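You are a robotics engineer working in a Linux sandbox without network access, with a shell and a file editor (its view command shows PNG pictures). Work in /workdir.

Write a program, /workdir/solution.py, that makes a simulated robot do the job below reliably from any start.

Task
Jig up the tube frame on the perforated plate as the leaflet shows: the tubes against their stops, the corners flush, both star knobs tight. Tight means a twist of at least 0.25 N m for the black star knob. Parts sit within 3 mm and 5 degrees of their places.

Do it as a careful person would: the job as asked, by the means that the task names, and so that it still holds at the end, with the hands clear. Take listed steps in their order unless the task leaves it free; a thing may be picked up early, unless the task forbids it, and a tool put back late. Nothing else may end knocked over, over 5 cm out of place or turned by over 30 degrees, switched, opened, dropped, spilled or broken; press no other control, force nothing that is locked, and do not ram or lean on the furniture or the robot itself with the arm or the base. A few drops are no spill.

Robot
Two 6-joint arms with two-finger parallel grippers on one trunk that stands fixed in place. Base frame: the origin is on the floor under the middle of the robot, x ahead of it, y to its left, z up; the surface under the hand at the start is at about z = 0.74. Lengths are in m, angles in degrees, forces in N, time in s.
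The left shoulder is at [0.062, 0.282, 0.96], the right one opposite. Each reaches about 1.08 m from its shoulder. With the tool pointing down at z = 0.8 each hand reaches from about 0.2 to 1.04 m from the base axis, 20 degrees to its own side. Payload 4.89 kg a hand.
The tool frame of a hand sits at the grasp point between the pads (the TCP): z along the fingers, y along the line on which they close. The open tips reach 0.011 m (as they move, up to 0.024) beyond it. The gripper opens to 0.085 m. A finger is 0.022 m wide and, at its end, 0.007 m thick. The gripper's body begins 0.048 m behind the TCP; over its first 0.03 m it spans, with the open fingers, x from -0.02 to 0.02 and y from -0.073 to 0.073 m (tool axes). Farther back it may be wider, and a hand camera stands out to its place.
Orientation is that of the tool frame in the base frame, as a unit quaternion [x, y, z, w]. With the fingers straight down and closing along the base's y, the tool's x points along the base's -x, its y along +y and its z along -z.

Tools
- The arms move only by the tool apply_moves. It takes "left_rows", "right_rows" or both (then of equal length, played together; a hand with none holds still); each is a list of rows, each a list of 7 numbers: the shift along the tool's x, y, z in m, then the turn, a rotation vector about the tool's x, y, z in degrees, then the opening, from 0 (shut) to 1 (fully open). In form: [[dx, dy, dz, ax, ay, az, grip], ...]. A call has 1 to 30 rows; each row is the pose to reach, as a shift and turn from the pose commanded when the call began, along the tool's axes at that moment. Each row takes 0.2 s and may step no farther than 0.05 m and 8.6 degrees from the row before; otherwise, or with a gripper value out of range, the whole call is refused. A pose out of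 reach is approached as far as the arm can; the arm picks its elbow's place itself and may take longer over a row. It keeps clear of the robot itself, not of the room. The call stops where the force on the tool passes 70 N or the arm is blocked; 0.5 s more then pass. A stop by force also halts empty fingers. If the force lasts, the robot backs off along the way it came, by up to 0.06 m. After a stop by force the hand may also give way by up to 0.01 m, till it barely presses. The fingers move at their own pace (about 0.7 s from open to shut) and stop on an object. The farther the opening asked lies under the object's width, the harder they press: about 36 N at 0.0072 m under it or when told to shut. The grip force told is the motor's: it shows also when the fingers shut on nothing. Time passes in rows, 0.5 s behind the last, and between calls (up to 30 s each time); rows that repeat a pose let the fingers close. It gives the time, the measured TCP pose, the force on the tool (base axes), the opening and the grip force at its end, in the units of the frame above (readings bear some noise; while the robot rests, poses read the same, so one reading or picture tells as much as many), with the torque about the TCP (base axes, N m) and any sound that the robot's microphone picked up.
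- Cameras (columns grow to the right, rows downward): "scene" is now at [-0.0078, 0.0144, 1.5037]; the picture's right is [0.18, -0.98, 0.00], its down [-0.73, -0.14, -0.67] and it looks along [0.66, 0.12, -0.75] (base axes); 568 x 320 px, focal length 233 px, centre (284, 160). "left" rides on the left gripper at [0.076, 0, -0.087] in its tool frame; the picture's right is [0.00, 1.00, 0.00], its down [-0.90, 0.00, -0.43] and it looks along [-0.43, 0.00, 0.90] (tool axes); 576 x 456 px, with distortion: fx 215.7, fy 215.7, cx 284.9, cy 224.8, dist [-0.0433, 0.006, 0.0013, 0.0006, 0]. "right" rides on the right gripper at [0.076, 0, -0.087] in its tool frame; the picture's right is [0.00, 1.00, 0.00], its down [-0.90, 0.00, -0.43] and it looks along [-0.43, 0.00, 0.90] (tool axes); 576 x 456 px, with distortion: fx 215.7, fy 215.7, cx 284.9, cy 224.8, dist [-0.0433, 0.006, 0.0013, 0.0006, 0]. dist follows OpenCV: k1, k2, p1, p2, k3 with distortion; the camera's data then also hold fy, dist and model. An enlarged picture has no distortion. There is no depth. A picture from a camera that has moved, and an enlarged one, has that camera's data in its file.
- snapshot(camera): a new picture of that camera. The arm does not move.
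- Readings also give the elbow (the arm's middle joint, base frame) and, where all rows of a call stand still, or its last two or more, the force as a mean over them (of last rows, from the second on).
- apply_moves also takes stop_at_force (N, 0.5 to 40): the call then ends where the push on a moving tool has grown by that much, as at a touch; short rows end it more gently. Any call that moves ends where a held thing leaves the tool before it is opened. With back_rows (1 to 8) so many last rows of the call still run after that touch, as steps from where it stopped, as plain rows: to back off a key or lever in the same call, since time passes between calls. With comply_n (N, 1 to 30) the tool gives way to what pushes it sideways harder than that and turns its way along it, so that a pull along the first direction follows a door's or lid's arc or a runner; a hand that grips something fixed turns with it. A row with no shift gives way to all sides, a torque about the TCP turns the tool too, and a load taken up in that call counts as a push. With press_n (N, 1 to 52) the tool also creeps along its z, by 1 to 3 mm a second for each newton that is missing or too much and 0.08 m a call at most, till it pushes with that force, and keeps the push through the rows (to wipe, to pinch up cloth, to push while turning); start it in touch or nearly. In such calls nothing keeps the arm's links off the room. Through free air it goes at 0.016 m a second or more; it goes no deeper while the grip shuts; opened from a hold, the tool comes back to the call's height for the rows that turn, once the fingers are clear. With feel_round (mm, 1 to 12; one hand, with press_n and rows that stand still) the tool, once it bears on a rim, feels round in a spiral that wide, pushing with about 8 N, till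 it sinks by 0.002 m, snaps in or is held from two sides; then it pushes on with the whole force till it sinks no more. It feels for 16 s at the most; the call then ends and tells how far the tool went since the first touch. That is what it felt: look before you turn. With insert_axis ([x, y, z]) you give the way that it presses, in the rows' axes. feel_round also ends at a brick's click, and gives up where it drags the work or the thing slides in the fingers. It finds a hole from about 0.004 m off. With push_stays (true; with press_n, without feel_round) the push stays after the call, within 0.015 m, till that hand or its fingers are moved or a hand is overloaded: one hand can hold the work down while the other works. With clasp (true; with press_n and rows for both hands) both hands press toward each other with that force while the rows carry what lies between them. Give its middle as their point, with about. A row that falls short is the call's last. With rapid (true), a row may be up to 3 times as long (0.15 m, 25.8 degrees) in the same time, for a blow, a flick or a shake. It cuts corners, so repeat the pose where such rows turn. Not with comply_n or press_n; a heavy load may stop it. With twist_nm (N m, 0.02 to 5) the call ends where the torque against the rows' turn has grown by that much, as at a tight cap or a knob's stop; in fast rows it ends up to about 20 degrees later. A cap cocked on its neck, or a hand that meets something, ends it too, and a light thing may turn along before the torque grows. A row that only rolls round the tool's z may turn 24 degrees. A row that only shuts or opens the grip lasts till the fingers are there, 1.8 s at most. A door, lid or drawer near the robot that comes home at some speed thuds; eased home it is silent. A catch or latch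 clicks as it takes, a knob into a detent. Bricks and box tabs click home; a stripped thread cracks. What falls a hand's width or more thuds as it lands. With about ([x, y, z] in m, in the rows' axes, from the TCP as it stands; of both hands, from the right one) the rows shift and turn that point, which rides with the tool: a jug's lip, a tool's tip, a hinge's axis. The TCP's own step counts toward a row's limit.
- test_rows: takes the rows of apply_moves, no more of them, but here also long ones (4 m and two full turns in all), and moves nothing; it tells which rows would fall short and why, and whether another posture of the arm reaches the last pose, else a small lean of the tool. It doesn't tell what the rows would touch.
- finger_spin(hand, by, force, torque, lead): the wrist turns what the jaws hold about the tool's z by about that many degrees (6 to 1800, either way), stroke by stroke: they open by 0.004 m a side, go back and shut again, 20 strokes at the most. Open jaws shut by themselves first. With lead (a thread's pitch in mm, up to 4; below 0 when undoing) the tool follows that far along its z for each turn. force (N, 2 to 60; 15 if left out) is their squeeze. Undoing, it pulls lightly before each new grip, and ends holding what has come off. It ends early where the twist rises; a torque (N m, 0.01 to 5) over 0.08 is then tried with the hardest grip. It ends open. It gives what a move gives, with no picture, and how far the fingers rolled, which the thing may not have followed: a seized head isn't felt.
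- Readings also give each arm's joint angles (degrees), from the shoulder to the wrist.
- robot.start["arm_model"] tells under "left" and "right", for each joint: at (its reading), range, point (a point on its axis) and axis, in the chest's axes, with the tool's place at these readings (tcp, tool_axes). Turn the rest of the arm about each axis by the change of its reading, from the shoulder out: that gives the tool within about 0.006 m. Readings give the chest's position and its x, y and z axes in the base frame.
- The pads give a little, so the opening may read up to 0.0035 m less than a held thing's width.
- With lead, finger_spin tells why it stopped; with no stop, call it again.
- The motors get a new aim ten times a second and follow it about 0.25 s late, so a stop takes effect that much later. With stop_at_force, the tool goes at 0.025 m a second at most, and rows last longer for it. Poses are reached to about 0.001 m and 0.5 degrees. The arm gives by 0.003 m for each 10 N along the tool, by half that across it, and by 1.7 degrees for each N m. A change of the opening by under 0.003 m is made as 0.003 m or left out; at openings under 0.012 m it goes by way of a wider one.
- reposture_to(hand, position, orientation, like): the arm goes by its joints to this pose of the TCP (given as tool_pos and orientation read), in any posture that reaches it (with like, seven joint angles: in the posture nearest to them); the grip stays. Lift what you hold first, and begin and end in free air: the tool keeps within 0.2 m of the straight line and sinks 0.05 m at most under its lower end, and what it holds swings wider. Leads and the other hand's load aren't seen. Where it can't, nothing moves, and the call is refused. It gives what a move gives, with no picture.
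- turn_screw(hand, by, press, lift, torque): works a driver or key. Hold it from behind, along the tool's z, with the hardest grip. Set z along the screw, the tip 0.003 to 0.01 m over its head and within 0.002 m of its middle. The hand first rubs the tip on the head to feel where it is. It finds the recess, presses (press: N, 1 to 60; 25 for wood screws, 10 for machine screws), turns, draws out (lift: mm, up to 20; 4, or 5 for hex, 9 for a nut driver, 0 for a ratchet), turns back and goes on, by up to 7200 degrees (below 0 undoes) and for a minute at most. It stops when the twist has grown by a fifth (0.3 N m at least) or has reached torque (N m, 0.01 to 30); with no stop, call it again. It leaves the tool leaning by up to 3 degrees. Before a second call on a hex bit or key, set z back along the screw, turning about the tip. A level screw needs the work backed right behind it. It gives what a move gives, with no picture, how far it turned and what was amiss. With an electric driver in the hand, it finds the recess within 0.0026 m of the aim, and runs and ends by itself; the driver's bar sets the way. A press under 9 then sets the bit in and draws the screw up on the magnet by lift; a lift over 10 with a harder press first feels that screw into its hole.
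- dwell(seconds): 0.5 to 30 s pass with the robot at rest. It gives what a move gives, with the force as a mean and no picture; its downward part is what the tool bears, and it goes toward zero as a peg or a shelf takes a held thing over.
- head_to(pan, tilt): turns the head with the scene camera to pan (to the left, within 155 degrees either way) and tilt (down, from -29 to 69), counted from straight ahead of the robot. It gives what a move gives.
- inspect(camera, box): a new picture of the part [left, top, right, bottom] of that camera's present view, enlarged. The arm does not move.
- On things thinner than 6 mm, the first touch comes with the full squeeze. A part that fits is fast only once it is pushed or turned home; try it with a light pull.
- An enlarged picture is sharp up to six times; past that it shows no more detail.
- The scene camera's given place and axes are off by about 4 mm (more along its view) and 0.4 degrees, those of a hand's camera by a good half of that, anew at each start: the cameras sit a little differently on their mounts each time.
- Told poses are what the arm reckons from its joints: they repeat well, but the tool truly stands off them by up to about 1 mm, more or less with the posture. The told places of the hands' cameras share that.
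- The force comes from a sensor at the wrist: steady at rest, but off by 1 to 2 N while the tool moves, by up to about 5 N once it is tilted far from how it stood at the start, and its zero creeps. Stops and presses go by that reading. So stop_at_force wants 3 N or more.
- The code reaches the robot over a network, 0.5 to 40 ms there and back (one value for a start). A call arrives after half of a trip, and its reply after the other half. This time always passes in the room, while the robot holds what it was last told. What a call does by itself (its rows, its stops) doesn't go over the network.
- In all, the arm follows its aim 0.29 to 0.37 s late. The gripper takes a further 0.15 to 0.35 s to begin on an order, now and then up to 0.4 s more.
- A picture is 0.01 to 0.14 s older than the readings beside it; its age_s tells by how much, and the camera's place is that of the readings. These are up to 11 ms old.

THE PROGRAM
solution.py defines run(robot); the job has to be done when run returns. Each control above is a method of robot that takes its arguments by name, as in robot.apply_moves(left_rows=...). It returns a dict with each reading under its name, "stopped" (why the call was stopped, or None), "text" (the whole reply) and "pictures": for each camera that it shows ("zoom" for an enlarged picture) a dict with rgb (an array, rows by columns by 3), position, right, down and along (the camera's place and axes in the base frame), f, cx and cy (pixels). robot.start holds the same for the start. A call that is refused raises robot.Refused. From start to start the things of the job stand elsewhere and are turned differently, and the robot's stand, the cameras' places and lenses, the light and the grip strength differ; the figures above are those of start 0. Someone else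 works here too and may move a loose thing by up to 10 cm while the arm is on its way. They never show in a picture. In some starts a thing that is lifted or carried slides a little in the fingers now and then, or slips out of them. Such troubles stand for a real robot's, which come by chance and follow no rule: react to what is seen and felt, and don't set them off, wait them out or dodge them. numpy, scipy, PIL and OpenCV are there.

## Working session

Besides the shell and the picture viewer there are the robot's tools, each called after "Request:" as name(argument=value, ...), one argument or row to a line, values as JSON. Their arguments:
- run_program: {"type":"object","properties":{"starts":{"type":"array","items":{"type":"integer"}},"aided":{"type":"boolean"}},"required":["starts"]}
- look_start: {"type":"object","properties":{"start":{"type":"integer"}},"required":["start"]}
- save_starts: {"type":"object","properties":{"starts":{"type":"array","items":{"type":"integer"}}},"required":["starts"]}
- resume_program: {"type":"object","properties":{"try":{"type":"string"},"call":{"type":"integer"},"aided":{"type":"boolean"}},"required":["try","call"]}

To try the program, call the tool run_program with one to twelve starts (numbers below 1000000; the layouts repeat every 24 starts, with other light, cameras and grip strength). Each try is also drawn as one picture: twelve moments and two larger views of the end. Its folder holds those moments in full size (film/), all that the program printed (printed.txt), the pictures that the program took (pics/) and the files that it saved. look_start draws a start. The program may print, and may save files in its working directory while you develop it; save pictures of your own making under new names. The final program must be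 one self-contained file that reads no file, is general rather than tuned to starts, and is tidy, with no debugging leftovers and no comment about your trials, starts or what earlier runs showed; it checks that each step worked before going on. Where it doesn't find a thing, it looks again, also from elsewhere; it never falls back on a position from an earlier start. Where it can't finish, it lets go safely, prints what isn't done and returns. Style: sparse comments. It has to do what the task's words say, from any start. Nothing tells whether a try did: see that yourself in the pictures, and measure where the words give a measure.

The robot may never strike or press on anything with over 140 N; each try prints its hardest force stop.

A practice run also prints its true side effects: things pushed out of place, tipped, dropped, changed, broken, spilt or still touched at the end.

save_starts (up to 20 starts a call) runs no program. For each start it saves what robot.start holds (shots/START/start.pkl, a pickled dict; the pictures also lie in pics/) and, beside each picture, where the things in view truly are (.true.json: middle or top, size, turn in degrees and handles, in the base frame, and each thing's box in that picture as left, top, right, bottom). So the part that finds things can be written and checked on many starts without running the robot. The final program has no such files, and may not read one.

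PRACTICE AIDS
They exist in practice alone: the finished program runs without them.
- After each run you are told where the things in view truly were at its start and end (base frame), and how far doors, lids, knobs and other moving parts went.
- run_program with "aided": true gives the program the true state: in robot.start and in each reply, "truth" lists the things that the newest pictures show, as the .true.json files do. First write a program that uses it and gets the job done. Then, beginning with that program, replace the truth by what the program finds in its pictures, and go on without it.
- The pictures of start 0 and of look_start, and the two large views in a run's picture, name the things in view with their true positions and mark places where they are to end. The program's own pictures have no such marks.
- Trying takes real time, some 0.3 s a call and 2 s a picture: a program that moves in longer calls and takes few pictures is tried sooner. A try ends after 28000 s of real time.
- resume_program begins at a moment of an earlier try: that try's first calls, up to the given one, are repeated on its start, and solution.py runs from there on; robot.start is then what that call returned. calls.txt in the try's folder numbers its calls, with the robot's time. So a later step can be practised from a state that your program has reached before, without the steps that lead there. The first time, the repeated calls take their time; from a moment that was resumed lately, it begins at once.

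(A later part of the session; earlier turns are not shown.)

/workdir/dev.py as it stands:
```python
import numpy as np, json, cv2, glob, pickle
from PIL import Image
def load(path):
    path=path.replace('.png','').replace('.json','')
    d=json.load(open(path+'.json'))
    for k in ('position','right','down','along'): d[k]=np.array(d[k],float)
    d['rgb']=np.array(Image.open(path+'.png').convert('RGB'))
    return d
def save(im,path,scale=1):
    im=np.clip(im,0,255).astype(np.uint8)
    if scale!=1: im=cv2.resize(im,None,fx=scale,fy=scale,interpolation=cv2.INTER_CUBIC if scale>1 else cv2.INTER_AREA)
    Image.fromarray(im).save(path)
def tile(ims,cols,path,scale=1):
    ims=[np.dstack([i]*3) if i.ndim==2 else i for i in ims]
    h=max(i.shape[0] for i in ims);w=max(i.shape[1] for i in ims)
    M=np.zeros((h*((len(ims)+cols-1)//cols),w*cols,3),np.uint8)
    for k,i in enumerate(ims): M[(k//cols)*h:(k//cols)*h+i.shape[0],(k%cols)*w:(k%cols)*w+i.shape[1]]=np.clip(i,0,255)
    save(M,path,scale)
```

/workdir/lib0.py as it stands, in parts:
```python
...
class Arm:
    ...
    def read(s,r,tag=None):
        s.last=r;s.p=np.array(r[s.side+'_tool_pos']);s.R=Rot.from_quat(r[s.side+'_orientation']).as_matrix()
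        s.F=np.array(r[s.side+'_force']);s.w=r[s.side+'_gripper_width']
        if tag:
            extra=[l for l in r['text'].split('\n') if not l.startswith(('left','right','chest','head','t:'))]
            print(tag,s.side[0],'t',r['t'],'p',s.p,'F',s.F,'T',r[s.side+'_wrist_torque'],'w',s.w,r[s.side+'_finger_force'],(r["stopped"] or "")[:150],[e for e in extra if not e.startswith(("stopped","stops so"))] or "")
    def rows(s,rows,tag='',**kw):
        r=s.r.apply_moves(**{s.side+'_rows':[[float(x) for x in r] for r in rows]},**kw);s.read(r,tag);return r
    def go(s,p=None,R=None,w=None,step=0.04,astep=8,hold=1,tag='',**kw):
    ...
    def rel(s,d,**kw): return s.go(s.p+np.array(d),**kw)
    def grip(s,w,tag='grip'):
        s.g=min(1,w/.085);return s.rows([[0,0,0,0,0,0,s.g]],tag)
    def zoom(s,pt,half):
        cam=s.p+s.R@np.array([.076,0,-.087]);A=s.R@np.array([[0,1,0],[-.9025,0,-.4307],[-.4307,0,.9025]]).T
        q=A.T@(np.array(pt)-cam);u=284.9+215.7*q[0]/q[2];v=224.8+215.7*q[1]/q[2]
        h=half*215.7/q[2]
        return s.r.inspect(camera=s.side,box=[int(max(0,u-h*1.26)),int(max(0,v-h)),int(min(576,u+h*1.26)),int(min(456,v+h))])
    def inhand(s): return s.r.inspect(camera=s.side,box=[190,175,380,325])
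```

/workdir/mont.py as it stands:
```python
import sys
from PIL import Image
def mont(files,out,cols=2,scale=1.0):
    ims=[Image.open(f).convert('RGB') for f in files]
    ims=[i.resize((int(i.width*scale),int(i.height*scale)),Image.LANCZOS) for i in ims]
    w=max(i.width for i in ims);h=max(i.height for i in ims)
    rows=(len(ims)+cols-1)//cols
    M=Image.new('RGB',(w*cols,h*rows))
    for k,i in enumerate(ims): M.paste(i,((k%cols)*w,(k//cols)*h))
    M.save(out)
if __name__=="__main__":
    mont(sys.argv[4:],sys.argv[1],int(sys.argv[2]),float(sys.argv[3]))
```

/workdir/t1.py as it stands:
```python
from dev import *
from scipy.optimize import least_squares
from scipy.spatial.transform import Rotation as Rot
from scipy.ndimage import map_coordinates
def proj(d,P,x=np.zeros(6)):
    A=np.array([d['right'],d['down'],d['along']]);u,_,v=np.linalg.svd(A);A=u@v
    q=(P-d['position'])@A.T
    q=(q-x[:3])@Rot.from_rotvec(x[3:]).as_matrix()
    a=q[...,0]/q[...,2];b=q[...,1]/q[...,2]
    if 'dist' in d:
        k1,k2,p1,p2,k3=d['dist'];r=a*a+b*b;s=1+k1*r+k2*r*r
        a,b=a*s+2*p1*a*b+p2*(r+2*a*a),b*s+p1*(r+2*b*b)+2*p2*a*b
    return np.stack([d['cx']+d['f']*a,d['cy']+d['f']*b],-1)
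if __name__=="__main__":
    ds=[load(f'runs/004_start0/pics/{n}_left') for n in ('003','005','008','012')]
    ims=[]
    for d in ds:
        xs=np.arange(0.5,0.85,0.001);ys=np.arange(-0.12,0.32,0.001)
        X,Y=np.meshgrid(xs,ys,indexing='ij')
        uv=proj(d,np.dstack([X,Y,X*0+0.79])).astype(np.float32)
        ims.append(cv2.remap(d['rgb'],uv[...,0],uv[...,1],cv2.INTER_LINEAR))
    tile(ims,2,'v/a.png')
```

Request:
resume_program(
  try="009_start0",
  call=78,
)

```text
start 0: the program ran to its end; ended at 161 s after 31 calls; force stops 0; side effects: none; picture: runs/010_start0/film.png
truly, at the start (base frame, m): silver stop middle [0.57, 0.38, 0.766], turned -90.0 degrees; silver stop middle [0.529, 0.18, 0.76], turned -149.0 degrees; silver stop middle [0.62, 0.38, 0.766], turned -90.0 degrees; silver stop middle [0.62, 0.33, 0.766], turned -90.0 degrees; silver stop middle [0.67, 0.38, 0.766], turned -90.0 degrees; silver stop middle [0.67, 0.33, 0.766], turned -90.0 degrees; brass locating pin middle [0.514, 0.358, 0.764], turned 111.0 degrees; long square tube middle [0.673, -0.115, 0.752], turned -11.0 degrees; short square tube middle [0.628, -0.279, 0.752], turned -1.0 degrees; orange clamp bar middle [0.592, 0.493, 0.746], turned 140.0 degrees; thrust ring middle [0.534, 0.612, 0.744], turned -15.0 degrees; long square tube middle [0.66, -0.196, 0.752], turned 0.0 degrees; short square tube middle [0.781, -0.283, 0.752], turned 10.0 degrees; orange clamp bar middle [0.719, 0.529, 0.746], turned -8.0 degrees; thrust ring middle [0.779, 0.406, 0.744], turned 159.0 degrees; drilled cross plate middle [0.75, -0.427, 0.745], turned 121.0 degrees
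truly, at the end (base frame, m): silver stop middle [0.57, 0.38, 0.766], turned -90.0 degrees; silver stop middle [0.529, 0.18, 0.76], turned -149.0 degrees; silver stop middle [0.62, 0.38, 0.766], turned -90.0 degrees; silver stop middle [0.62, 0.33, 0.766], turned -90.0 degrees; silver stop middle [0.67, 0.38, 0.766], turned -90.0 degrees; silver stop middle [0.67, 0.33, 0.766], turned -90.0 degrees; brass locating pin middle [0.85, 0.524, 0.764], turned 12.0 degrees; brass locating pin middle [0.514, 0.358, 0.764], turned 111.0 degrees; long square tube middle [0.769, 0.101, 0.794], turned 90.0 degrees; short square tube middle [0.628, -0.279, 0.752], turned -1.0 degrees; orange clamp bar middle [0.592, 0.493, 0.746], turned 140.0 degrees; thrust ring middle [0.534, 0.612, 0.744], turned -15.0 degrees; long square tube middle [0.621, 0.1, 0.794], turned 90.0 degrees; short square tube middle [0.781, -0.283, 0.752], turned 10.0 degrees; orange clamp bar middle [0.696, 0.2, 0.813], turned -90.0 degrees; thrust ring middle [0.696, 0.2, 0.823], turned 159.0 degrees
.0 p [0.6951 0.2002 0.8802] F [-0.3 -0.7  3.4] T [0.1, 0.06, 0.02] w 0.0435 35.7  
   j7 -112.7 [60.0, -280.0] None
grip l t 129.3 p [0.695  0.2001 0.8791] F [ 0.2  0.2 -0.1] T [-0.01, 0.02, -0.01] w 0.0563 0.1  
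unwind l t 131.9 p [0.695  0.2001 0.8786] F [ 0.7 -0.8  0. ] T [0.12, 0.07, -0.01] w 0.0563 0.1  
grip l t 133.5 p [0.6947 0.2    0.8794] F [ 0.7 -0.1 -0.1] T [0.02, 0.09, 0.0] w 0.0 27.2  
turn l t 134.9 p [0.6948 0.1999 0.873 ] F [ 0.8 -0.6  0.3] T [0.09, 0.11, 0.01] w 0.0 27.0  
   j7 47.5 [220.0, -120.0] None
turn l t 136.4 p [0.6948 0.2001 0.8684] F [-0.3 -0.1  4.6] T [0.03, 0.03, 0.03] w 0.0 26.9  
   j7 -32.7 [140.0, -200.0] None
turn l t 137.8 p [0.6948 0.2002 0.8684] F [ 0.  -0.2  5.9] T [0.08, 0.05, 0.04] w 0.0 27.0  
   j7 -112.6 [60.0, -280.0] None
grip l t 139.7 p [0.6945 0.2002 0.868 ] F [ 0.4 -0.2  0.3] T [0.02, 0.03, 0.01] w 0.0563 0.0  
unwind l t 142.3 p [0.6948 0.2    0.8659] F [ 0.2 -0.3 -0.2] T [0.06, 0.03, 0.01] w 0.0563 0.0  
grip l t 144.1 p [0.695  0.1998 0.8663] F [0.5 0.1 0.1] T [-0.04, 0.11, 0.02] w 0.0093 35.9  
turn l t 145.1 p [0.6952 0.1997 0.8683] F [-0.4 -0.1  0.8] T [0.02, -0.05, 0.05] w 0.0 28.3 stopped in row 3 (left hand): the held thing left the tool; the commanded pose is now the measured one 
   j7 112.2 [280.0, -60.0] None
tight l t 146.8 p [0.695  0.1996 0.8683] F [ 0.6 -0.3  0. ] T [0.06, 0.08, 0.0] w 0.0 27.9  
   j7 107.5 [280.0, -60.0] [0.59, -0.23, 0.19]
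tight l t 148.4 p [0.695  0.1996 0.8683] F [ 0.9 -0.2  0.1] T [0.03, 0.13, 0.01] w 0.0 27.9  
   j7 101.6 [270.0, -70.0] [0.94, -0.14, 0.0]
tight l t 150.0 p [0.6949 0.1995 0.8683] F [ 0.5 -0.6  0.2] T [0.09, 0.05, -0.01] w 0.0 28.5  
   j7 95.3 [270.0, -80.0] [0.6, -0.7, 0.04]
tight l t 151.7 p [0.6949 0.1994 0.8683] F [ 0.8 -0.4  0.2] T [0.06, 0.1, 0.0] w 0.0 27.7  
   j7 89.6 [260.0, -80.0] [0.73, -0.36, 0.28]
tight l t 153.3 p [0.6949 0.1994 0.8683] F [ 0.7 -0.3 -0.4] T [0.06, 0.1, 0.0] w 0.0 27.9  
   j7 83.5 [250.0, -90.0] [0.6, -0.26, -0.13]
tight l t 154.9 p [0.6959 0.1995 0.8683] F [ 0.8 -0.2  0.3] T [0.03, 0.1, 0.01] w 0.0 28.6  
   j7 77.4 [250.0, -90.0] [0.65, -0.07, 0.59]
tight l t 156.5 p [0.6959 0.1994 0.8683] F [ 0.6 -1.1  0. ] T [0.17, 0.08, 0.0] w 0.0 28.4  
   j7 71.6 [240.0, -100.0] [0.6, -0.95, 0.04]
tight l t 158.2 p [0.6958 0.1994 0.8683] F [ 0.7 -0.1 -0.3] T [0.0, 0.09, 0.0] w 0.0 28.6  
   j7 65.7 [240.0, -110.0] [0.78, -0.14, 0.0]
grip l t 159.8 p [0.6957 0.1994 0.8681] F [ 0.4 -0.2  0.1] T [0.03, 0.05, 0.01] w 0.0597 0.0
```

```bash
cd /workdir; cut -c1-230 runs/010_start0/printed.txt | sed 's/F \[.*\] T/T/'; python3 mont.py v/a.png 4 0.75 $(ls runs/010_start0/pics/*.png | tail -8)
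```

```text
start l t 120.7 p [0.6951 0.1994 0.8803] T [0.03, 0.07, 0.03] w 0.0435 36.1 stopped in row 5 (left hand): the force on the tool changed by as much as was asked; the commanded pose now lies on the row's line, as 
press l t 121.9 p [0.6951 0.1994 0.8803] T [0.04, 0.05, 0.02] w 0.0435 35.4  
   j7 7.8 [180.0, -160.0] [-0.47, -0.08, 4.16]
back l t 123.7 p [0.6949 0.1994 0.8802] T [0.04, 0.1, 0.0] w 0.0435 35.9  
   j7 127.8 [300.0, -40.0] None
turn l t 125.2 p [0.6953 0.2001 0.88  ] T [0.11, 0.03, 0.03] w 0.0435 34.9  
   j7 47.7 [220.0, -120.0] None
turn l t 126.6 p [0.6947 0.1997 0.8802] T [-0.01, 0.13, 0.01] w 0.0435 35.7  
   j7 -32.7 [140.0, -200.0] None
turn l t 128.0 p [0.6951 0.2002 0.8802] T [0.1, 0.06, 0.02] w 0.0435 35.7  
   j7 -112.7 [60.0, -280.0] None
grip l t 129.3 p [0.695  0.2001 0.8791] T [-0.01, 0.02, -0.01] w 0.0563 0.1  
unwind l t 131.9 p [0.695  0.2001 0.8786] T [0.12, 0.07, -0.01] w 0.0563 0.1  
grip l t 133.5 p [0.6947 0.2    0.8794] T [0.02, 0.09, 0.0] w 0.0 27.2  
turn l t 134.9 p [0.6948 0.1999 0.873 ] T [0.09, 0.11, 0.01] w 0.0 27.0  
   j7 47.5 [220.0, -120.0] None
turn l t 136.4 p [0.6948 0.2001 0.8684] T [0.03, 0.03, 0.03] w 0.0 26.9  
   j7 -32.7 [140.0, -200.0] None
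turn l t 137.8 p [0.6948 0.2002 0.8684] T [0.08, 0.05, 0.04] w 0.0 27.0  
   j7 -112.6 [60.0, -280.0] None
grip l t 139.7 p [0.6945 0.2002 0.868 ] T [0.02, 0.03, 0.01] w 0.0563 0.0  
unwind l t 142.3 p [0.6948 0.2    0.8659] T [0.06, 0.03, 0.01] w 0.0563 0.0  
grip l t 144.1 p [0.695  0.1998 0.8663] T [-0.04, 0.11, 0.02] w 0.0093 35.9  
turn l t 145.1 p [0.6952 0.1997 0.8683] T [0.02, -0.05, 0.05] w 0.0 28.3 stopped in row 3 (left hand): the held thing left the tool; the commanded pose is now the measured one 
   j7 112.2 [280.0, -60.0] None
tight l t 146.8 p [0.695  0.1996 0.8683] T [0.06, 0.08, 0.0] w 0.0 27.9  
   j7 107.5 [280.0, -60.0] [0.59, -0.23, 0.19]
tight l t 148.4 p [0.695  0.1996 0.8683] T [0.03, 0.13, 0.01] w 0.0 27.9  
   j7 101.6 [270.0, -70.0] [0.94, -0.14, 0.0]
tight l t 150.0 p [0.6949 0.1995 0.8683] T [0.09, 0.05, -0.01] w 0.0 28.5  
   j7 95.3 [270.0, -80.0] [0.6, -0.7, 0.04]
tight l t 151.7 p [0.6949 0.1994 0.8683] T [0.06, 0.1, 0.0] w 0.0 27.7  
   j7 89.6 [260.0, -80.0] [0.73, -0.36, 0.28]
tight l t 153.3 p [0.6949 0.1994 0.8683] T [0.06, 0.1, 0.0] w 0.0 27.9  
   j7 83.5 [250.0, -90.0] [0.6, -0.26, -0.13]
tight l t 154.9 p [0.6959 0.1995 0.8683] T [0.03, 0.1, 0.01] w 0.0 28.6  
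   j7 77.4 [250.0, -90.0] [0.65, -0.07, 0.59]
tight l t 156.5 p [0.6959 0.1994 0.8683] T [0.17, 0.08, 0.0] w 0.0 28.4  
   j7 71.6 [240.0, -100.0] [0.6, -0.95, 0.04]
tight l t 158.2 p [0.6958 0.1994 0.8683] T [0.0, 0.09, 0.0] w 0.0 28.6  
   j7 65.7 [240.0, -110.0] [0.78, -0.14, 0.0]
grip l t 159.8 p [0.6957 0.1994 0.8681] T [0.03, 0.05, 0.01] w 0.0597 0.0  
```

View /workdir/v/a.png

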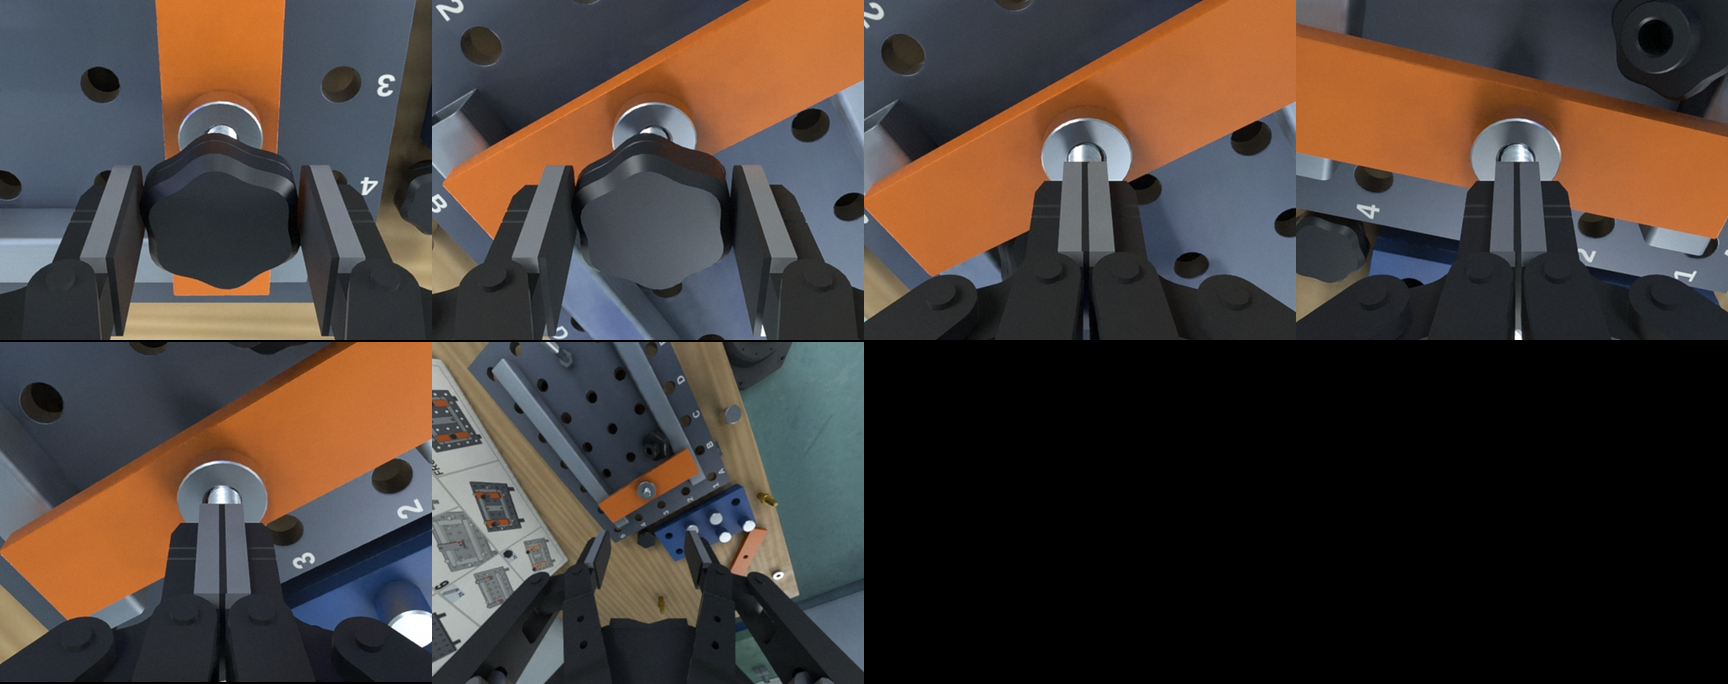

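```bash
cd /workdir; cat lib0.py > solution.py; cat >> solution.py <<'EOF'
def run(robot):
    L=Arm(robot,'left',0)
    def show(r): print('   j7',r['left_joint angles'][-1],r.get('left_mean force'))
    show(L.rows([[0,0,0,0,0,0,0]]*3,'press',press_n=10,feel_round=4))
    L.inhand()
    if L.p[2]>.877: return
    show(L.rows([[0,0,0,0,0,-20*k,0] for k in range(1,7)],'back',press_n=5))
    for s in range(8):
        for q in range(2):
            r=L.rows([[0,0,0,0,0,20*k,0] for k in range(1,7)],'turn',press_n=4,twist_nm=.15);show(r)
            if r['stopped']: break
        if r['stopped']: break
        L.grip(.056,None)
        L.rows([[0,0,0,0,0,-24*k,L.g] for k in range(1,11)],None)
        L.grip(0)
    L.inhand()
    for k in range(12):
        r=L.rows([[0,0,0,0,0,2*k,0] for k in range(1,4)]+[[0,0,0,0,0,6,0]]*2,'tight');show(r)
        if abs(r['left_wrist_torque'][2])>.6:break
    L.inhand()
    L.grip(.06)
    L.rel([0,0,.1])
    robot.snapshot(camera='left')
EOF
```

```text
(no output)
```

Request:
resume_program(
  try="009_start0",
  call=78,
)

```text
start 0: the program ran to its end; ended at 231 s after 60 calls; force stops 0; side effects: none; picture: runs/011_start0/film.png
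truly, at the start (base frame, m): silver stop middle [0.57, 0.38, 0.766], turned -90.0 degrees; silver stop middle [0.529, 0.18, 0.76], turned -149.0 degrees; silver stop middle [0.62, 0.38, 0.766], turned -90.0 degrees; silver stop middle [0.62, 0.33, 0.766], turned -90.0 degrees; silver stop middle [0.67, 0.38, 0.766], turned -90.0 degrees; silver stop middle [0.67, 0.33, 0.766], turned -90.0 degrees; brass locating pin middle [0.514, 0.358, 0.764], turned 111.0 degrees; long square tube middle [0.673, -0.115, 0.752], turned -11.0 degrees; short square tube middle [0.628, -0.279, 0.752], turned -1.0 degrees; orange clamp bar middle [0.592, 0.493, 0.746], turned 140.0 degrees; thrust ring middle [0.534, 0.612, 0.744], turned -15.0 degrees; long square tube middle [0.66, -0.196, 0.752], turned 0.0 degrees; short square tube middle [0.781, -0.283, 0.752], turned 10.0 degrees; orange clamp bar middle [0.719, 0.529, 0.746], turned -8.0 degrees; thrust ring middle [0.779, 0.406, 0.744], turned 159.0 degrees; drilled cross plate middle [0.75, -0.427, 0.745], turned 121.0 degrees
truly, at the end (base frame, m): silver stop middle [0.57, 0.38, 0.766], turned -90.0 degrees; silver stop middle [0.529, 0.18, 0.76], turned -149.0 degrees; silver stop middle [0.62, 0.38, 0.766], turned -90.0 degrees; silver stop middle [0.62, 0.33, 0.766], turned -90.0 degrees; silver stop middle [0.67, 0.38, 0.766], turned -90.0 degrees; silver stop middle [0.67, 0.33, 0.766], turned -90.0 degrees; brass locating pin middle [0.85, 0.524, 0.764], turned 12.0 degrees; brass locating pin middle [0.514, 0.358, 0.764], turned 111.0 degrees; long square tube middle [0.769, 0.101, 0.794], turned 90.0 degrees; short square tube middle [0.628, -0.279, 0.752], turned -1.0 degrees; orange clamp bar middle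 [0.592, 0.493, 0.746], turned 140.0 degrees; thrust ring middle [0.534, 0.612, 0.744], turned -15.0 degrees; long square tube middle [0.621, 0.1, 0.794], turned 90.0 degrees; short square tube middle [0.781, -0.283, 0.752], turned 10.0 degrees; orange clamp bar middle [0.696, 0.2, 0.813], turned -90.0 degrees; thrust ring middle [0.696, 0.199, 0.823], turned 159.0 degrees
] T [-0.15, 0.03, 0.05] w 0.0435 35.7  
   j7 7.7 None
turn l t 181.4 p [0.6943 0.1992 0.8552] F [ 5.2 -2.4  4.9] T [0.17, 0.25, 0.05] w 0.0435 35.3  
   j7 -112.0 None
grip l t 187.8 p [0.6941 0.2012 0.8531] F [6.9 3.1 0.6] T [-0.08, 0.38, -0.02] w 0.0435 35.5  
turn l t 189.6 p [0.6964 0.1999 0.8528] F [10.5  0.5  4.1] T [-0.23, -0.03, 0.05] w 0.0435 35.6  
   j7 7.8 None
turn l t 191.4 p [0.6943 0.1991 0.8521] F [ 6.8 -5.   3.4] T [0.18, 0.16, 0.03] w 0.0435 35.8  
   j7 -112.1 None
grip l t 197.5 p [0.6943 0.201  0.8511] F [4.4 2.8 1.3] T [0.12, -0.15, -0.03] w 0.0435 35.7  
turn l t 199.8 p [0.6958 0.2    0.8504] F [11.6 -2.   3.4] T [-0.16, -0.07, 0.04] w 0.0435 36.3  
   j7 7.6 None
turn l t 201.6 p [0.6942 0.199  0.8498] F [ 8.1 -4.6  3.7] T [0.1, 0.47, 0.04] w 0.0435 35.3  
   j7 -112.0 None
grip l t 208.0 p [0.6943 0.201  0.8489] F [5.5 3.  1.8] T [0.02, 0.16, -0.02] w 0.0435 35.8  
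tight l t 209.7 p [0.6944 0.2011 0.8489] F [6.1 3.1 1.6] T [0.02, 0.22, 0.05] w 0.0435 36.2  
   j7 121.8 [5.97, 3.25, 1.46]
tight l t 211.3 p [0.6945 0.2011 0.8489] F [5.9 3.2 1.7] T [0.0, 0.18, 0.05] w 0.0435 35.7  
   j7 115.7 [5.97, 3.2, 1.67]
tight l t 212.9 p [0.6946 0.2012 0.8489] F [9.2 3.1 0.9] T [0.04, 0.24, 0.06] w 0.0435 35.7  
   j7 110.0 [8.88, 3.05, 0.86]
tight l t 214.6 p [0.6947 0.2012 0.8489] F [9.5 3.2 2. ] T [0.0, 0.33, 0.06] w 0.0435 35.1  
   j7 103.7 [9.37, 3.12, 1.58]
tight l t 216.2 p [0.6948 0.2011 0.8486] F [8.9 2.2 1.2] T [0.19, 0.21, 0.06] w 0.0435 35.8  
   j7 97.7 [9.78, 2.68, 0.75]
tight l t 217.8 p [0.6949 0.201  0.8486] F [9.3 2.9 1. ] T [0.03, 0.28, 0.06] w 0.0432 35.6  
   j7 92.0 [9.26, 3.13, 1.02]
tight l t 219.4 p [0.695  0.201  0.8485] F [10.7  0.2  0.6] T [0.04, 0.22, 0.06] w 0.0432 36.0  
   j7 85.7 [9.72, 0.94, 1.08]
tight l t 221.1 p [0.6951 0.2009 0.8485] F [9.9 0.6 0.7] T [0.02, 0.22, 0.06] w 0.0432 34.7  
   j7 79.9 [9.66, 0.41, 0.58]
tight l t 222.7 p [0.6952 0.2009 0.8485] F [ 9.4 -0.5  1.7] T [0.28, 0.16, 0.05] w 0.0432 35.8  
   j7 73.7 [9.83, -0.41, 1.46]
tight l t 224.3 p [0.6953 0.2008 0.8484] F [10.4  0.4  0.1] T [0.05, 0.25, 0.06] w 0.0432 36.0  
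   j7 68.0 [9.64, 0.43, 0.77]
tight l t 226.0 p [0.6954 0.2008 0.8484] F [9.5 0.7 1. ] T [0.02, 0.12, 0.06] w 0.0432 35.3  
   j7 61.7 [9.36, 0.4, 1.08]
tight l t 227.6 p [0.6954 0.2007 0.8483] F [10.1  0.3  0.9] T [0.19, 0.27, 0.05] w 0.0432 35.3  
   j7 55.9 [9.77, 0.46, 0.96]
grip l t 229.3 p [0.6955 0.2006 0.8484] F [0.4 0.4 0.4] T [-0.06, 0.06, 0.01] w 0.0603 0.0
```

```bash
cd /workdir; cut -c1-250 runs/011_start0/printed.txt | sed 's/F \[.*\] T/T/' | tr '\n' ' ' | sed 's/turn l/\nturn l/g;s/tight l/\ntight l/g;s/back l/\nback l/g'; python3 mont.py v/a.png 4 0.75 $(ls runs/011_start0/pics/*.png | tail -4)
```

```text
press l t 124.4 p [0.6921 0.2003 0.8732] T [0.01, 0.12, 0.01] w 0.0435 35.3 stopped in row 3 (left hand): it sank and bears again, or is held from two sides; the commanded pose is now the measured one ['the left tool went since the    j7 7.7 [-0.66, -0.4, 6.67] 
back l t 126.3 p [0.6944 0.2008 0.8698] T [0.17, -0.12, -0.37] w 0.0435 35.6      j7 127.1 None 
turn l t 128.5 p [0.6957 0.2    0.8694] T [-0.13, -0.08, 0.05] w 0.0435 35.6      j7 8.0 None 
turn l t 130.3 p [0.6945 0.1996 0.8686] T [0.17, 0.06, 0.05] w 0.0435 36.1      j7 -112.0 None grip l t 136.5 p [0.6941 0.2009 0.8675] T [0.0, 0.03, 0.01] w 0.0435 35.0   
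turn l t 138.3 p [0.6958 0.2001 0.8669] T [-0.1, -0.14, 0.04] w 0.0435 35.5      j7 7.6 None 
turn l t 140.1 p [0.6942 0.1991 0.8663] T [0.2, 0.15, 0.03] w 0.0435 35.5      j7 -112.2 None grip l t 146.6 p [0.6943 0.2012 0.8645] T [0.09, -0.2, -0.01] w 0.0435 35.6   
turn l t 148.4 p [0.6961 0.2003 0.8641] T [-0.24, -0.05, 0.05] w 0.0435 35.8      j7 7.8 None 
turn l t 150.2 p [0.6942 0.1992 0.8633] T [0.16, 0.16, 0.03] w 0.0435 35.7      j7 -112.3 None grip l t 156.5 p [0.6943 0.201  0.8619] T [0.2, -0.14, -0.01] w 0.0435 35.8   
turn l t 158.8 p [0.6956 0.2002 0.8616] T [-0.2, 0.02, 0.05] w 0.0435 35.2      j7 7.8 None 
turn l t 160.6 p [0.6946 0.1992 0.8609] T [0.09, 0.27, 0.04] w 0.0435 35.7      j7 -112.2 None grip l t 167.1 p [0.6942 0.2012 0.8592] T [0.11, -0.12, -0.02] w 0.0435 35.3   
turn l t 169.4 p [0.6961 0.1999 0.8585] T [-0.17, -0.08, 0.05] w 0.0435 35.9      j7 7.8 None 
turn l t 171.2 p [0.6943 0.1991 0.858 ] T [0.23, 0.22, 0.03] w 0.0435 35.5      j7 -112.1 None grip l t 177.6 p [0.6943 0.2009 0.8566] T [0.16, -0.24, 0.01] w 0.0435 35.6   
turn l t 179.6 p [0.6962 0.2002 0.8558] T [-0.15, 0.03, 0.05] w 0.0435 35.7      j7 7.7 None 
turn l t 181.4 p [0.6943 0.1992 0.8552] T [0.17, 0.25, 0.05] w 0.0435 35.3      j7 -112.0 None grip l t 187.8 p [0.6941 0.2012 0.8531] T [-0.08, 0.38, -0.02] w 0.0435 35.5   
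turn l t 189.6 p [0.6964 0.1999 0.8528] T [-0.23, -0.03, 0.05] w 0.0435 35.6      j7 7.8 None 
turn l t 191.4 p [0.6943 0.1991 0.8521] T [0.18, 0.16, 0.03] w 0.0435 35.8      j7 -112.1 None grip l t 197.5 p [0.6943 0.201  0.8511] T [0.12, -0.15, -0.03] w 0.0435 35.7   
turn l t 199.8 p [0.6958 0.2    0.8504] T [-0.16, -0.07, 0.04] w 0.0435 36.3      j7 7.6 None 
turn l t 201.6 p [0.6942 0.199  0.8498] T [0.1, 0.47, 0.04] w 0.0435 35.3      j7 -112.0 None grip l t 208.0 p [0.6943 0.201  0.8489] T [0.02, 0.16, -0.02] w 0.0435 35.8   
tight l t 209.7 p [0.6944 0.2011 0.8489] T [0.02, 0.22, 0.05] w 0.0435 36.2      j7 121.8 [5.97, 3.25, 1.46] 
tight l t 211.3 p [0.6945 0.2011 0.8489] T [0.0, 0.18, 0.05] w 0.0435 35.7      j7 115.7 [5.97, 3.2, 1.67] 
tight l t 212.9 p [0.6946 0.2012 0.8489] T [0.04, 0.24, 0.06] w 0.0435 35.7      j7 110.0 [8.88, 3.05, 0.86] 
tight l t 214.6 p [0.6947 0.2012 0.8489] T [0.0, 0.33, 0.06] w 0.0435 35.1      j7 103.7 [9.37, 3.12, 1.58] 
tight l t 216.2 p [0.6948 0.2011 0.8486] T [0.19, 0.21, 0.06] w 0.0435 35.8      j7 97.7 [9.78, 2.68, 0.75] 
tight l t 217.8 p [0.6949 0.201  0.8486] T [0.03, 0.28, 0.06] w 0.0432 35.6      j7 92.0 [9.26, 3.13, 1.02] 
tight l t 219.4 p [0.695  0.201  0.8485] T [0.04, 0.22, 0.06] w 0.0432 36.0      j7 85.7 [9.72, 0.94, 1.08] 
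tight l t 221.1 p [0.6951 0.2009 0.8485] T [0.02, 0.22, 0.06] w 0.0432 34.7      j7 79.9 [9.66, 0.41, 0.58] 
tight l t 222.7 p [0.6952 0.2009 0.8485] T [0.28, 0.16, 0.05] w 0.0432 35.8      j7 73.7 [9.83, -0.41, 1.46] 
tight l t 224.3 p [0.6953 0.2008 0.8484] T [0.05, 0.25, 0.06] w 0.0432 36.0      j7 68.0 [9.64, 0.43, 0.77] 
tight l t 226.0 p [0.6954 0.2008 0.8484] T [0.02, 0.12, 0.06] w 0.0432 35.3      j7 61.7 [9.36, 0.4, 1.08] 
tight l t 227.6 p [0.6954 0.2007 0.8483] T [0.19, 0.27, 0.05] w 0.0432 35.3      j7 55.9 [9.77, 0.46, 0.96] grip l t 229.3 p [0.6955 0.2006 0.8484] T [-0.06, 0.06, 0.01] w 0.0603 0.0   
```

View /workdir/v/a.png

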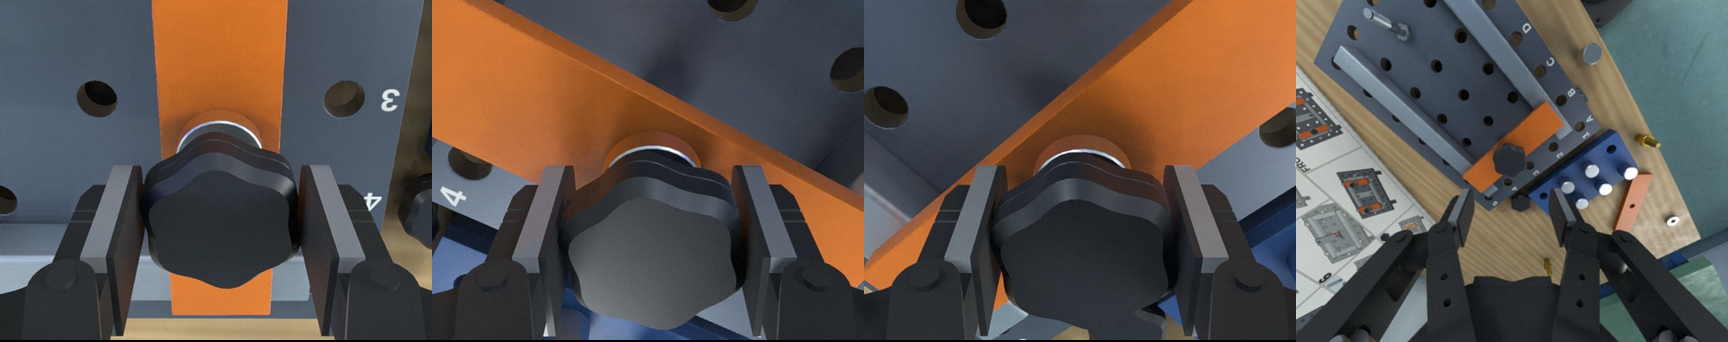

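```bash
cd /workdir; ls runs/011_start0/pics/*.png | tail -4;  cat > t4.py <<'EOF'
from t1 import *
he=np.load('v/he0.npy')[5:]
def ortho(d,c,z,half=.03,res=.0001):
    t=np.arange(-half,half,res);X,Y=np.meshgrid(c[0]+t,c[1]+t,indexing='ij')
    uv=(proj(d,np.dstack([X,Y,X*0+z]),he)-.5).astype(np.float32)
    im=cv2.remap(d['rgb'],uv[...,0],uv[...,1],cv2.INTER_LINEAR)
    im=(255*(im/255.)**.5).astype(np.uint8)
    n=len(t)//2
    for r in (15,20): cv2.circle(im,(n,n),int(r*.001/res),(255,0,0),1)
    return im
fs=sorted(glob.glob('runs/011_start0/pics/*zoom.png'))[-3:]
ims=[ortho(load('runs/006_start0/pics/337_zoom'),(.8605,.3956),.766,res=.00015)]
for f,z in zip(fs,(.863,.855,.855)): ims.append(ortho(load(f),(.695,.2002),z,res=.00015))
tile(ims,4,'v/a.png')
EOF
python3 t4.py
```

```text
runs/011_start0/pics/102_zoom.png
runs/011_start0/pics/153_zoom.png
runs/011_start0/pics/168_zoom.png
runs/011_start0/pics/171_left.png
```

View /workdir/v/a.png

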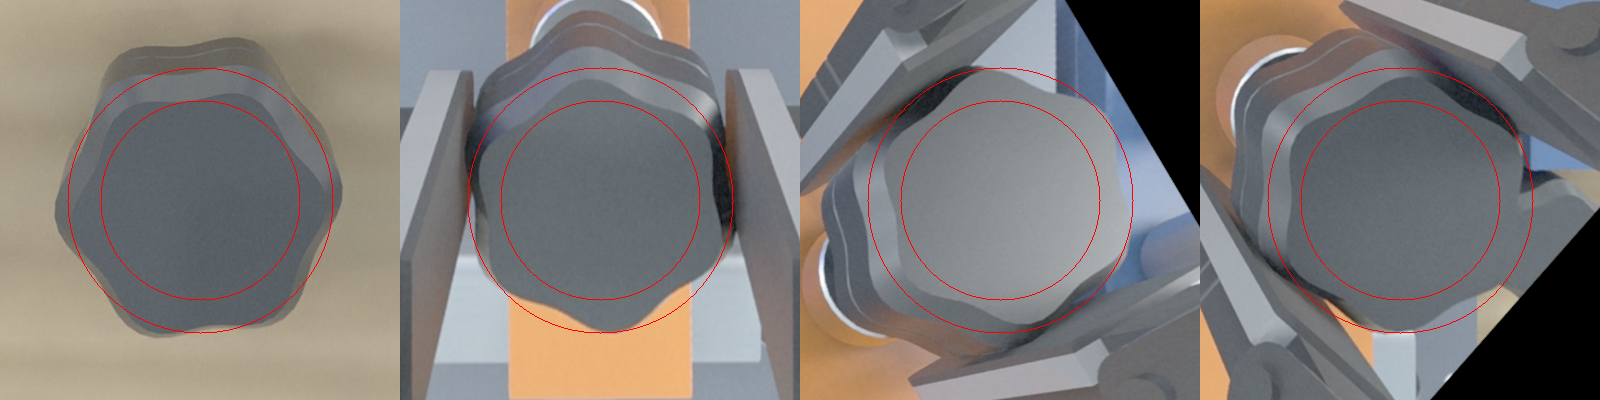

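```bash
cd /workdir; cat lib0.py > solution.py; cat >> solution.py <<'EOF'
def run(robot):
    L=Arm(robot,'left',0)
    def show(r): print('   j7',r['left_joint angles'][-1],r.get('left_mean force'))
    show(L.rows([[0,0,0,0,0,0,0]]*3,'press',press_n=10,feel_round=4))
    if L.p[2]>.877: return
    show(L.rows([[0,0,0,0,0,20*k,0] for k in range(1,9)],'first',press_n=5,comply_n=3))
    for s in range(12):
        z=L.p[2]
        L.grip(.056,None)
        L.rows([[0,0,0,0,0,-20*k,L.g] for k in range(1,16)],None)
        L.go([.695,.2002,.875-s*.00125],hold=1)
        L.inhand()
        L.grip(0)
        r=L.rows([[0,0,.0015*20*k/360,0,0,20*k,0] for k in range(1,16)],'turn',twist_nm=.12);show(r)
        if r['stopped']: break
    L.inhand()
    if r['left_joint angles'][-1]<-60:
        L.grip(.056,None)
        L.rows([[0,0,0,0,0,-20*k,L.g] for k in range(1,7)],None)
        L.grip(0)
    for k in range(16):
        r=L.rows([[0,0,0,0,0,2*k,0] for k in range(1,3)]+[[0,0,0,0,0,4,0]]*2,'tight');show(r)
        if abs(r['left_wrist_torque'][2])>.6:break
    L.inhand()
    L.grip(.06)
    L.rel([0,0,.1])
    robot.snapshot(camera='left')
EOF
```

```text
(no output)
```

Request:
resume_program(
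  try="009_start0",
  call=78,
)

```text
start 0: the program ran to its end; ended at 232 s after 62 calls; force stops 0; side effects: none; picture: runs/012_start0/film.png
truly, at the start (base frame, m): silver stop middle [0.57, 0.38, 0.766], turned -90.0 degrees; silver stop middle [0.529, 0.18, 0.76], turned -149.0 degrees; silver stop middle [0.62, 0.38, 0.766], turned -90.0 degrees; silver stop middle [0.62, 0.33, 0.766], turned -90.0 degrees; silver stop middle [0.67, 0.38, 0.766], turned -90.0 degrees; silver stop middle [0.67, 0.33, 0.766], turned -90.0 degrees; brass locating pin middle [0.514, 0.358, 0.764], turned 111.0 degrees; long square tube middle [0.673, -0.115, 0.752], turned -11.0 degrees; short square tube middle [0.628, -0.279, 0.752], turned -1.0 degrees; orange clamp bar middle [0.592, 0.493, 0.746], turned 140.0 degrees; thrust ring middle [0.534, 0.612, 0.744], turned -15.0 degrees; long square tube middle [0.66, -0.196, 0.752], turned 0.0 degrees; short square tube middle [0.781, -0.283, 0.752], turned 10.0 degrees; orange clamp bar middle [0.719, 0.529, 0.746], turned -8.0 degrees; thrust ring middle [0.779, 0.406, 0.744], turned 159.0 degrees; drilled cross plate middle [0.75, -0.427, 0.745], turned 121.0 degrees
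truly, at the end (base frame, m): silver stop middle [0.57, 0.38, 0.766], turned -90.0 degrees; silver stop middle [0.529, 0.18, 0.76], turned -149.0 degrees; silver stop middle [0.62, 0.38, 0.766], turned -90.0 degrees; silver stop middle [0.62, 0.33, 0.766], turned -90.0 degrees; silver stop middle [0.67, 0.38, 0.766], turned -90.0 degrees; silver stop middle [0.67, 0.33, 0.766], turned -90.0 degrees; brass locating pin middle [0.85, 0.524, 0.764], turned 12.0 degrees; brass locating pin middle [0.514, 0.358, 0.764], turned 111.0 degrees; long square tube middle [0.769, 0.101, 0.794], turned 90.0 degrees; short square tube middle [0.628, -0.279, 0.752], turned -1.0 degrees; orange clamp bar middle [0.592, 0.493, 0.746], turned 140.0 degrees; long square tube middle [0.621, 0.1, 0.794], turned 90.0 degrees; short square tube middle [0.781, -0.283, 0.752], turned 10.0 degrees; orange clamp bar middle [0.696, 0.2, 0.813], turned -90.0 degrees; thrust ring middle [0.696, 0.199, 0.823], turned 159.0 degrees; drilled cross plate middle [0.75, -0.427, 0.745], turned 121.0 degrees
695  0.1999 0.871 ] F [ 1.1  0.4 -0.1] T [-0.05, 0.12, 0.06] w 0.0435 34.9  
   j7 -152.2 None
grip l t 171.2 p [0.6949 0.2001 0.8722] F [ 0.5 -0.3  0.5] T [0.04, 0.04, 0.01] w 0.0441 35.7  
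turn l t 174.8 p [0.695  0.2002 0.8708] F [ 1.3 -0.5  0.4] T [0.03, 0.06, 0.05] w 0.0441 35.3  
   j7 -152.2 None
grip l t 182.9 p [0.6948 0.2003 0.8705] F [ 0.3 -0.7  0.4] T [0.09, 0.05, 0.0] w 0.0435 35.1  
turn l t 187.3 p [0.6946 0.2    0.8693] F [ 0.6 -0.2  0.5] T [0.04, 0.05, 0.06] w 0.0435 34.9  
   j7 -152.3 None
grip l t 195.3 p [0.6955 0.1994 0.869 ] F [ 1.4 -4.1  0. ] T [0.14, 0.07, 0.01] w 0.0435 35.8  
turn l t 198.9 p [0.6957 0.2006 0.8677] F [ 1.1 -1.3  0.8] T [0.06, 0.08, 0.03] w 0.0435 35.1  
   j7 -152.1 None
grip l t 206.7 p [0.6947 0.2002 0.8674] F [ 0.6 -0.1  0.5] T [0.06, 0.06, 0.0] w 0.0441 35.7  
turn l t 209.6 p [0.6949 0.1999 0.8667] F [0.3 0.  1.3] T [0.02, 0.07, -0.17] w 0.0441 35.9 stopped in row 13 (left hand): the torque grew by the amount asked; the commanded pose is now the measured one 
   j7 -62.6 None
grip l t 214.7 p [0.6946 0.1999 0.8669] F [0.8 0.  0.4] T [0.07, 0.12, -0.01] w 0.0435 35.0  
tight l t 216.2 p [0.6946 0.1999 0.8668] F [0.1 0.3 0.7] T [-0.1, 0.08, 0.17] w 0.0435 34.8  
   j7 54.1 [0.76, -0.26, 0.17]
tight l t 217.6 p [0.6946 0.1999 0.8668] F [0.  0.1 0.3] T [-0.21, 0.01, 0.25] w 0.0435 35.4  
   j7 50.2 [0.56, 0.16, 0.33]
tight l t 219.0 p [0.6946 0.2    0.8668] F [ 2.8 -2.1  0.2] T [0.36, 0.1, 0.17] w 0.0435 34.9  
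   j7 46.0 [0.58, -0.46, 0.9]
tight l t 220.4 p [0.6946 0.2    0.8669] F [-1.3  2.2  1.7] T [0.07, 0.17, 0.39] w 0.0435 35.0  
   j7 42.2 [-0.22, -0.09, 1.2]
tight l t 221.9 p [0.6945 0.2    0.867 ] F [-0.1  1.2  1.1] T [0.36, 0.24, 0.34] w 0.0435 34.8  
   j7 38.4 [0.4, 0.2, 0.99]
tight l t 223.3 p [0.6945 0.2001 0.8671] F [ 2.  -2.3  0.2] T [-0.03, -0.05, 0.32] w 0.0435 34.6  
   j7 34.4 [0.41, -0.34, 1.42]
tight l t 224.7 p [0.6945 0.2001 0.8672] F [ 1.5 -2.1  0.2] T [0.76, 0.18, 0.29] w 0.0435 35.5  
   j7 30.5 [0.46, -0.55, 1.34]
tight l t 226.2 p [0.6945 0.2    0.8671] F [ 0.2 -0.5  2.4] T [0.8, 0.21, 0.41] w 0.0435 35.5  
   j7 26.5 [0.03, -0.18, 2.68]
tight l t 227.6 p [0.6944 0.1999 0.8673] F [ 0.9 -0.6  1.1] T [0.69, 0.13, 0.31] w 0.0435 34.7  
   j7 22.6 [0.6, -0.16, 1.22]
tight l t 229.0 p [0.6946 0.1999 0.8673] F [-0.5  1.3  4.4] T [-0.17, 0.02, 0.79] w 0.0441 35.2  
   j7 19.2 [0.53, -0.17, 2.98]
grip l t 230.5 p [0.6947 0.1999 0.8662] F [-0.3 -0.2  0.7] T [0.03, -0.05, 0.01] w 0.0603 0.0
```

```bash
cd /workdir; cut -c1-200 runs/012_start0/printed.txt | tr '\n' ' ' | sed 's/turn l/\nturn l/g;s/tight l/\ntight l/g;s/first l/\nfirst l/g;s/grip l[^w]*w//g' | head -22; python3 mont.py v/a.png 4 0.75 $(ls runs/012_start0/pics/*.png | tail -4)
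```

```text
press l t 124.4 p [0.6921 0.2003 0.8732] F [ 0.8 -0.1  0.4] T [0.01, 0.12, 0.01] w 0.0435 35.3 stopped in row 3 (left hand): it sank and bears again, or is held from two sides; the commanded pose is n    j7 7.7 [-0.66, -0.4, 6.67] 
first l t 126.8 p [0.6973 0.201  0.8726] F [ 8.  -4.9  3.8] T [0.07, -0.05, 0.06] w 0.0435 35.2      j7 -152.4 None  0.0441 35.7   
turn l t 139.8 p [0.6949 0.2002 0.873 ] F [0.3 0.3 0.5] T [0.18, 0.06, 0.04] w 0.0441 34.7      j7 -152.2 None  0.0435 35.8   
turn l t 151.3 p [0.6951 0.2001 0.8732] F [0.2 0.1 0.5] T [-0.01, 0.01, 0.06] w 0.0435 35.8      j7 -152.3 None  0.0435 34.8   
turn l t 162.8 p [0.695  0.1999 0.871 ] F [ 1.1  0.4 -0.1] T [-0.05, 0.12, 0.06] w 0.0435 34.9      j7 -152.2 None  0.0441 35.7   
turn l t 174.8 p [0.695  0.2002 0.8708] F [ 1.3 -0.5  0.4] T [0.03, 0.06, 0.05] w 0.0441 35.3      j7 -152.2 None  0.0435 35.1   
turn l t 187.3 p [0.6946 0.2    0.8693] F [ 0.6 -0.2  0.5] T [0.04, 0.05, 0.06] w 0.0435 34.9      j7 -152.3 None  0.0435 35.8   
turn l t 198.9 p [0.6957 0.2006 0.8677] F [ 1.1 -1.3  0.8] T [0.06, 0.08, 0.03] w 0.0435 35.1      j7 -152.1 None  0.0441 35.7   
turn l t 209.6 p [0.6949 0.1999 0.8667] F [0.3 0.  1.3] T [0.02, 0.07, -0.17] w 0.0441 35.9 stopped in row 13 (left hand): the torque grew by the amount asked; the commanded pose is now the measured o    j7 -62.6 None  0.0435 35.0   
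tight l t 216.2 p [0.6946 0.1999 0.8668] F [0.1 0.3 0.7] T [-0.1, 0.08, 0.17] w 0.0435 34.8      j7 54.1 [0.76, -0.26, 0.17] 
tight l t 217.6 p [0.6946 0.1999 0.8668] F [0.  0.1 0.3] T [-0.21, 0.01, 0.25] w 0.0435 35.4      j7 50.2 [0.56, 0.16, 0.33] 
tight l t 219.0 p [0.6946 0.2    0.8668] F [ 2.8 -2.1  0.2] T [0.36, 0.1, 0.17] w 0.0435 34.9      j7 46.0 [0.58, -0.46, 0.9] 
tight l t 220.4 p [0.6946 0.2    0.8669] F [-1.3  2.2  1.7] T [0.07, 0.17, 0.39] w 0.0435 35.0      j7 42.2 [-0.22, -0.09, 1.2] 
tight l t 221.9 p [0.6945 0.2    0.867 ] F [-0.1  1.2  1.1] T [0.36, 0.24, 0.34] w 0.0435 34.8      j7 38.4 [0.4, 0.2, 0.99] 
tight l t 223.3 p [0.6945 0.2001 0.8671] F [ 2.  -2.3  0.2] T [-0.03, -0.05, 0.32] w 0.0435 34.6      j7 34.4 [0.41, -0.34, 1.42] 
tight l t 224.7 p [0.6945 0.2001 0.8672] F [ 1.5 -2.1  0.2] T [0.76, 0.18, 0.29] w 0.0435 35.5      j7 30.5 [0.46, -0.55, 1.34] 
tight l t 226.2 p [0.6945 0.2    0.8671] F [ 0.2 -0.5  2.4] T [0.8, 0.21, 0.41] w 0.0435 35.5      j7 26.5 [0.03, -0.18, 2.68] 
tight l t 227.6 p [0.6944 0.1999 0.8673] F [ 0.9 -0.6  1.1] T [0.69, 0.13, 0.31] w 0.0435 34.7      j7 22.6 [0.6, -0.16, 1.22] 
tight l t 229.0 p [0.6946 0.1999 0.8673] F [-0.5  1.3  4.4] T [-0.17, 0.02, 0.79] w 0.0441 35.2      j7 19.2 [0.53, -0.17, 2.98]  0.0603 0.0   
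```

```bash
cd /workdir; cat lib0.py > solution.py; cat >> solution.py <<'EOF'
def run(robot):
    L=Arm(robot,'left',0)
    L.rows([[0,0,0,0,0,0,0]]*3,None,press_n=10,feel_round=4)
    L.rows([[0,0,0,0,0,20*k,0] for k in range(1,9)],None,press_n=5,comply_n=3)
    for s in range(12):
        L.grip(.056,None)
        L.rows([[0,0,0,0,0,-20*k,L.g] for k in range(1,16)],None)
        L.go([.695,.2002,.873-s*.00125],hold=1,tag=None)
        L.grip(0,None)
        r=L.rows([[0,0,.0015*20*k/360,0,0,20*k,0] for k in range(1,16)],'turn',twist_nm=.2)
        print(r['left_joint angles'][-1])
        if r['stopped']: break
    L.grip(.056,None)
    L.rows([[0,0,0,0,0,-20*k,L.g] for k in range(1,8)],None)
    L.grip(0)
    def tq(n=8):
        return np.array([robot.snapshot(camera='scene')['left_wrist_torque'][2] if 0 else L.rows([[0,0,0,0,0,0,0]],None)['left_wrist_torque'][2] for k in range(n)])
    for k in range(5):
        L.rows([[0,0,0,0,0,4*k,0] for k in range(1,3)],None);t=tq(6)
        print(L.last['left_joint angles'][-1],t,round(t.mean(),2))
    r=robot.finger_spin(hand='left',by=120,force=40,torque=0.5,lead=1.5);L.read(r,'spin');print(r['left_joint angles'][-1])
    r=robot.finger_spin(hand='left',by=120,force=40,torque=0.5,lead=1.5);L.read(r,'spin');print(r['left_joint angles'][-1])
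    L.grip(0)
    for k in range(14):
        L.rows([[0,0,0,0,0,5*k,0] for k in range(1,3)],None);t=tq(4)
        print(L.last['left_joint angles'][-1],t,round(t.mean(),2),[l for l in L.last['text'].split('\n') if 'sound' in l])
    L.inhand()
    L.grip(.06)
    L.rel([0,0,.1])
    robot.snapshot(camera='left')
EOF
```

```text
(no output)
```

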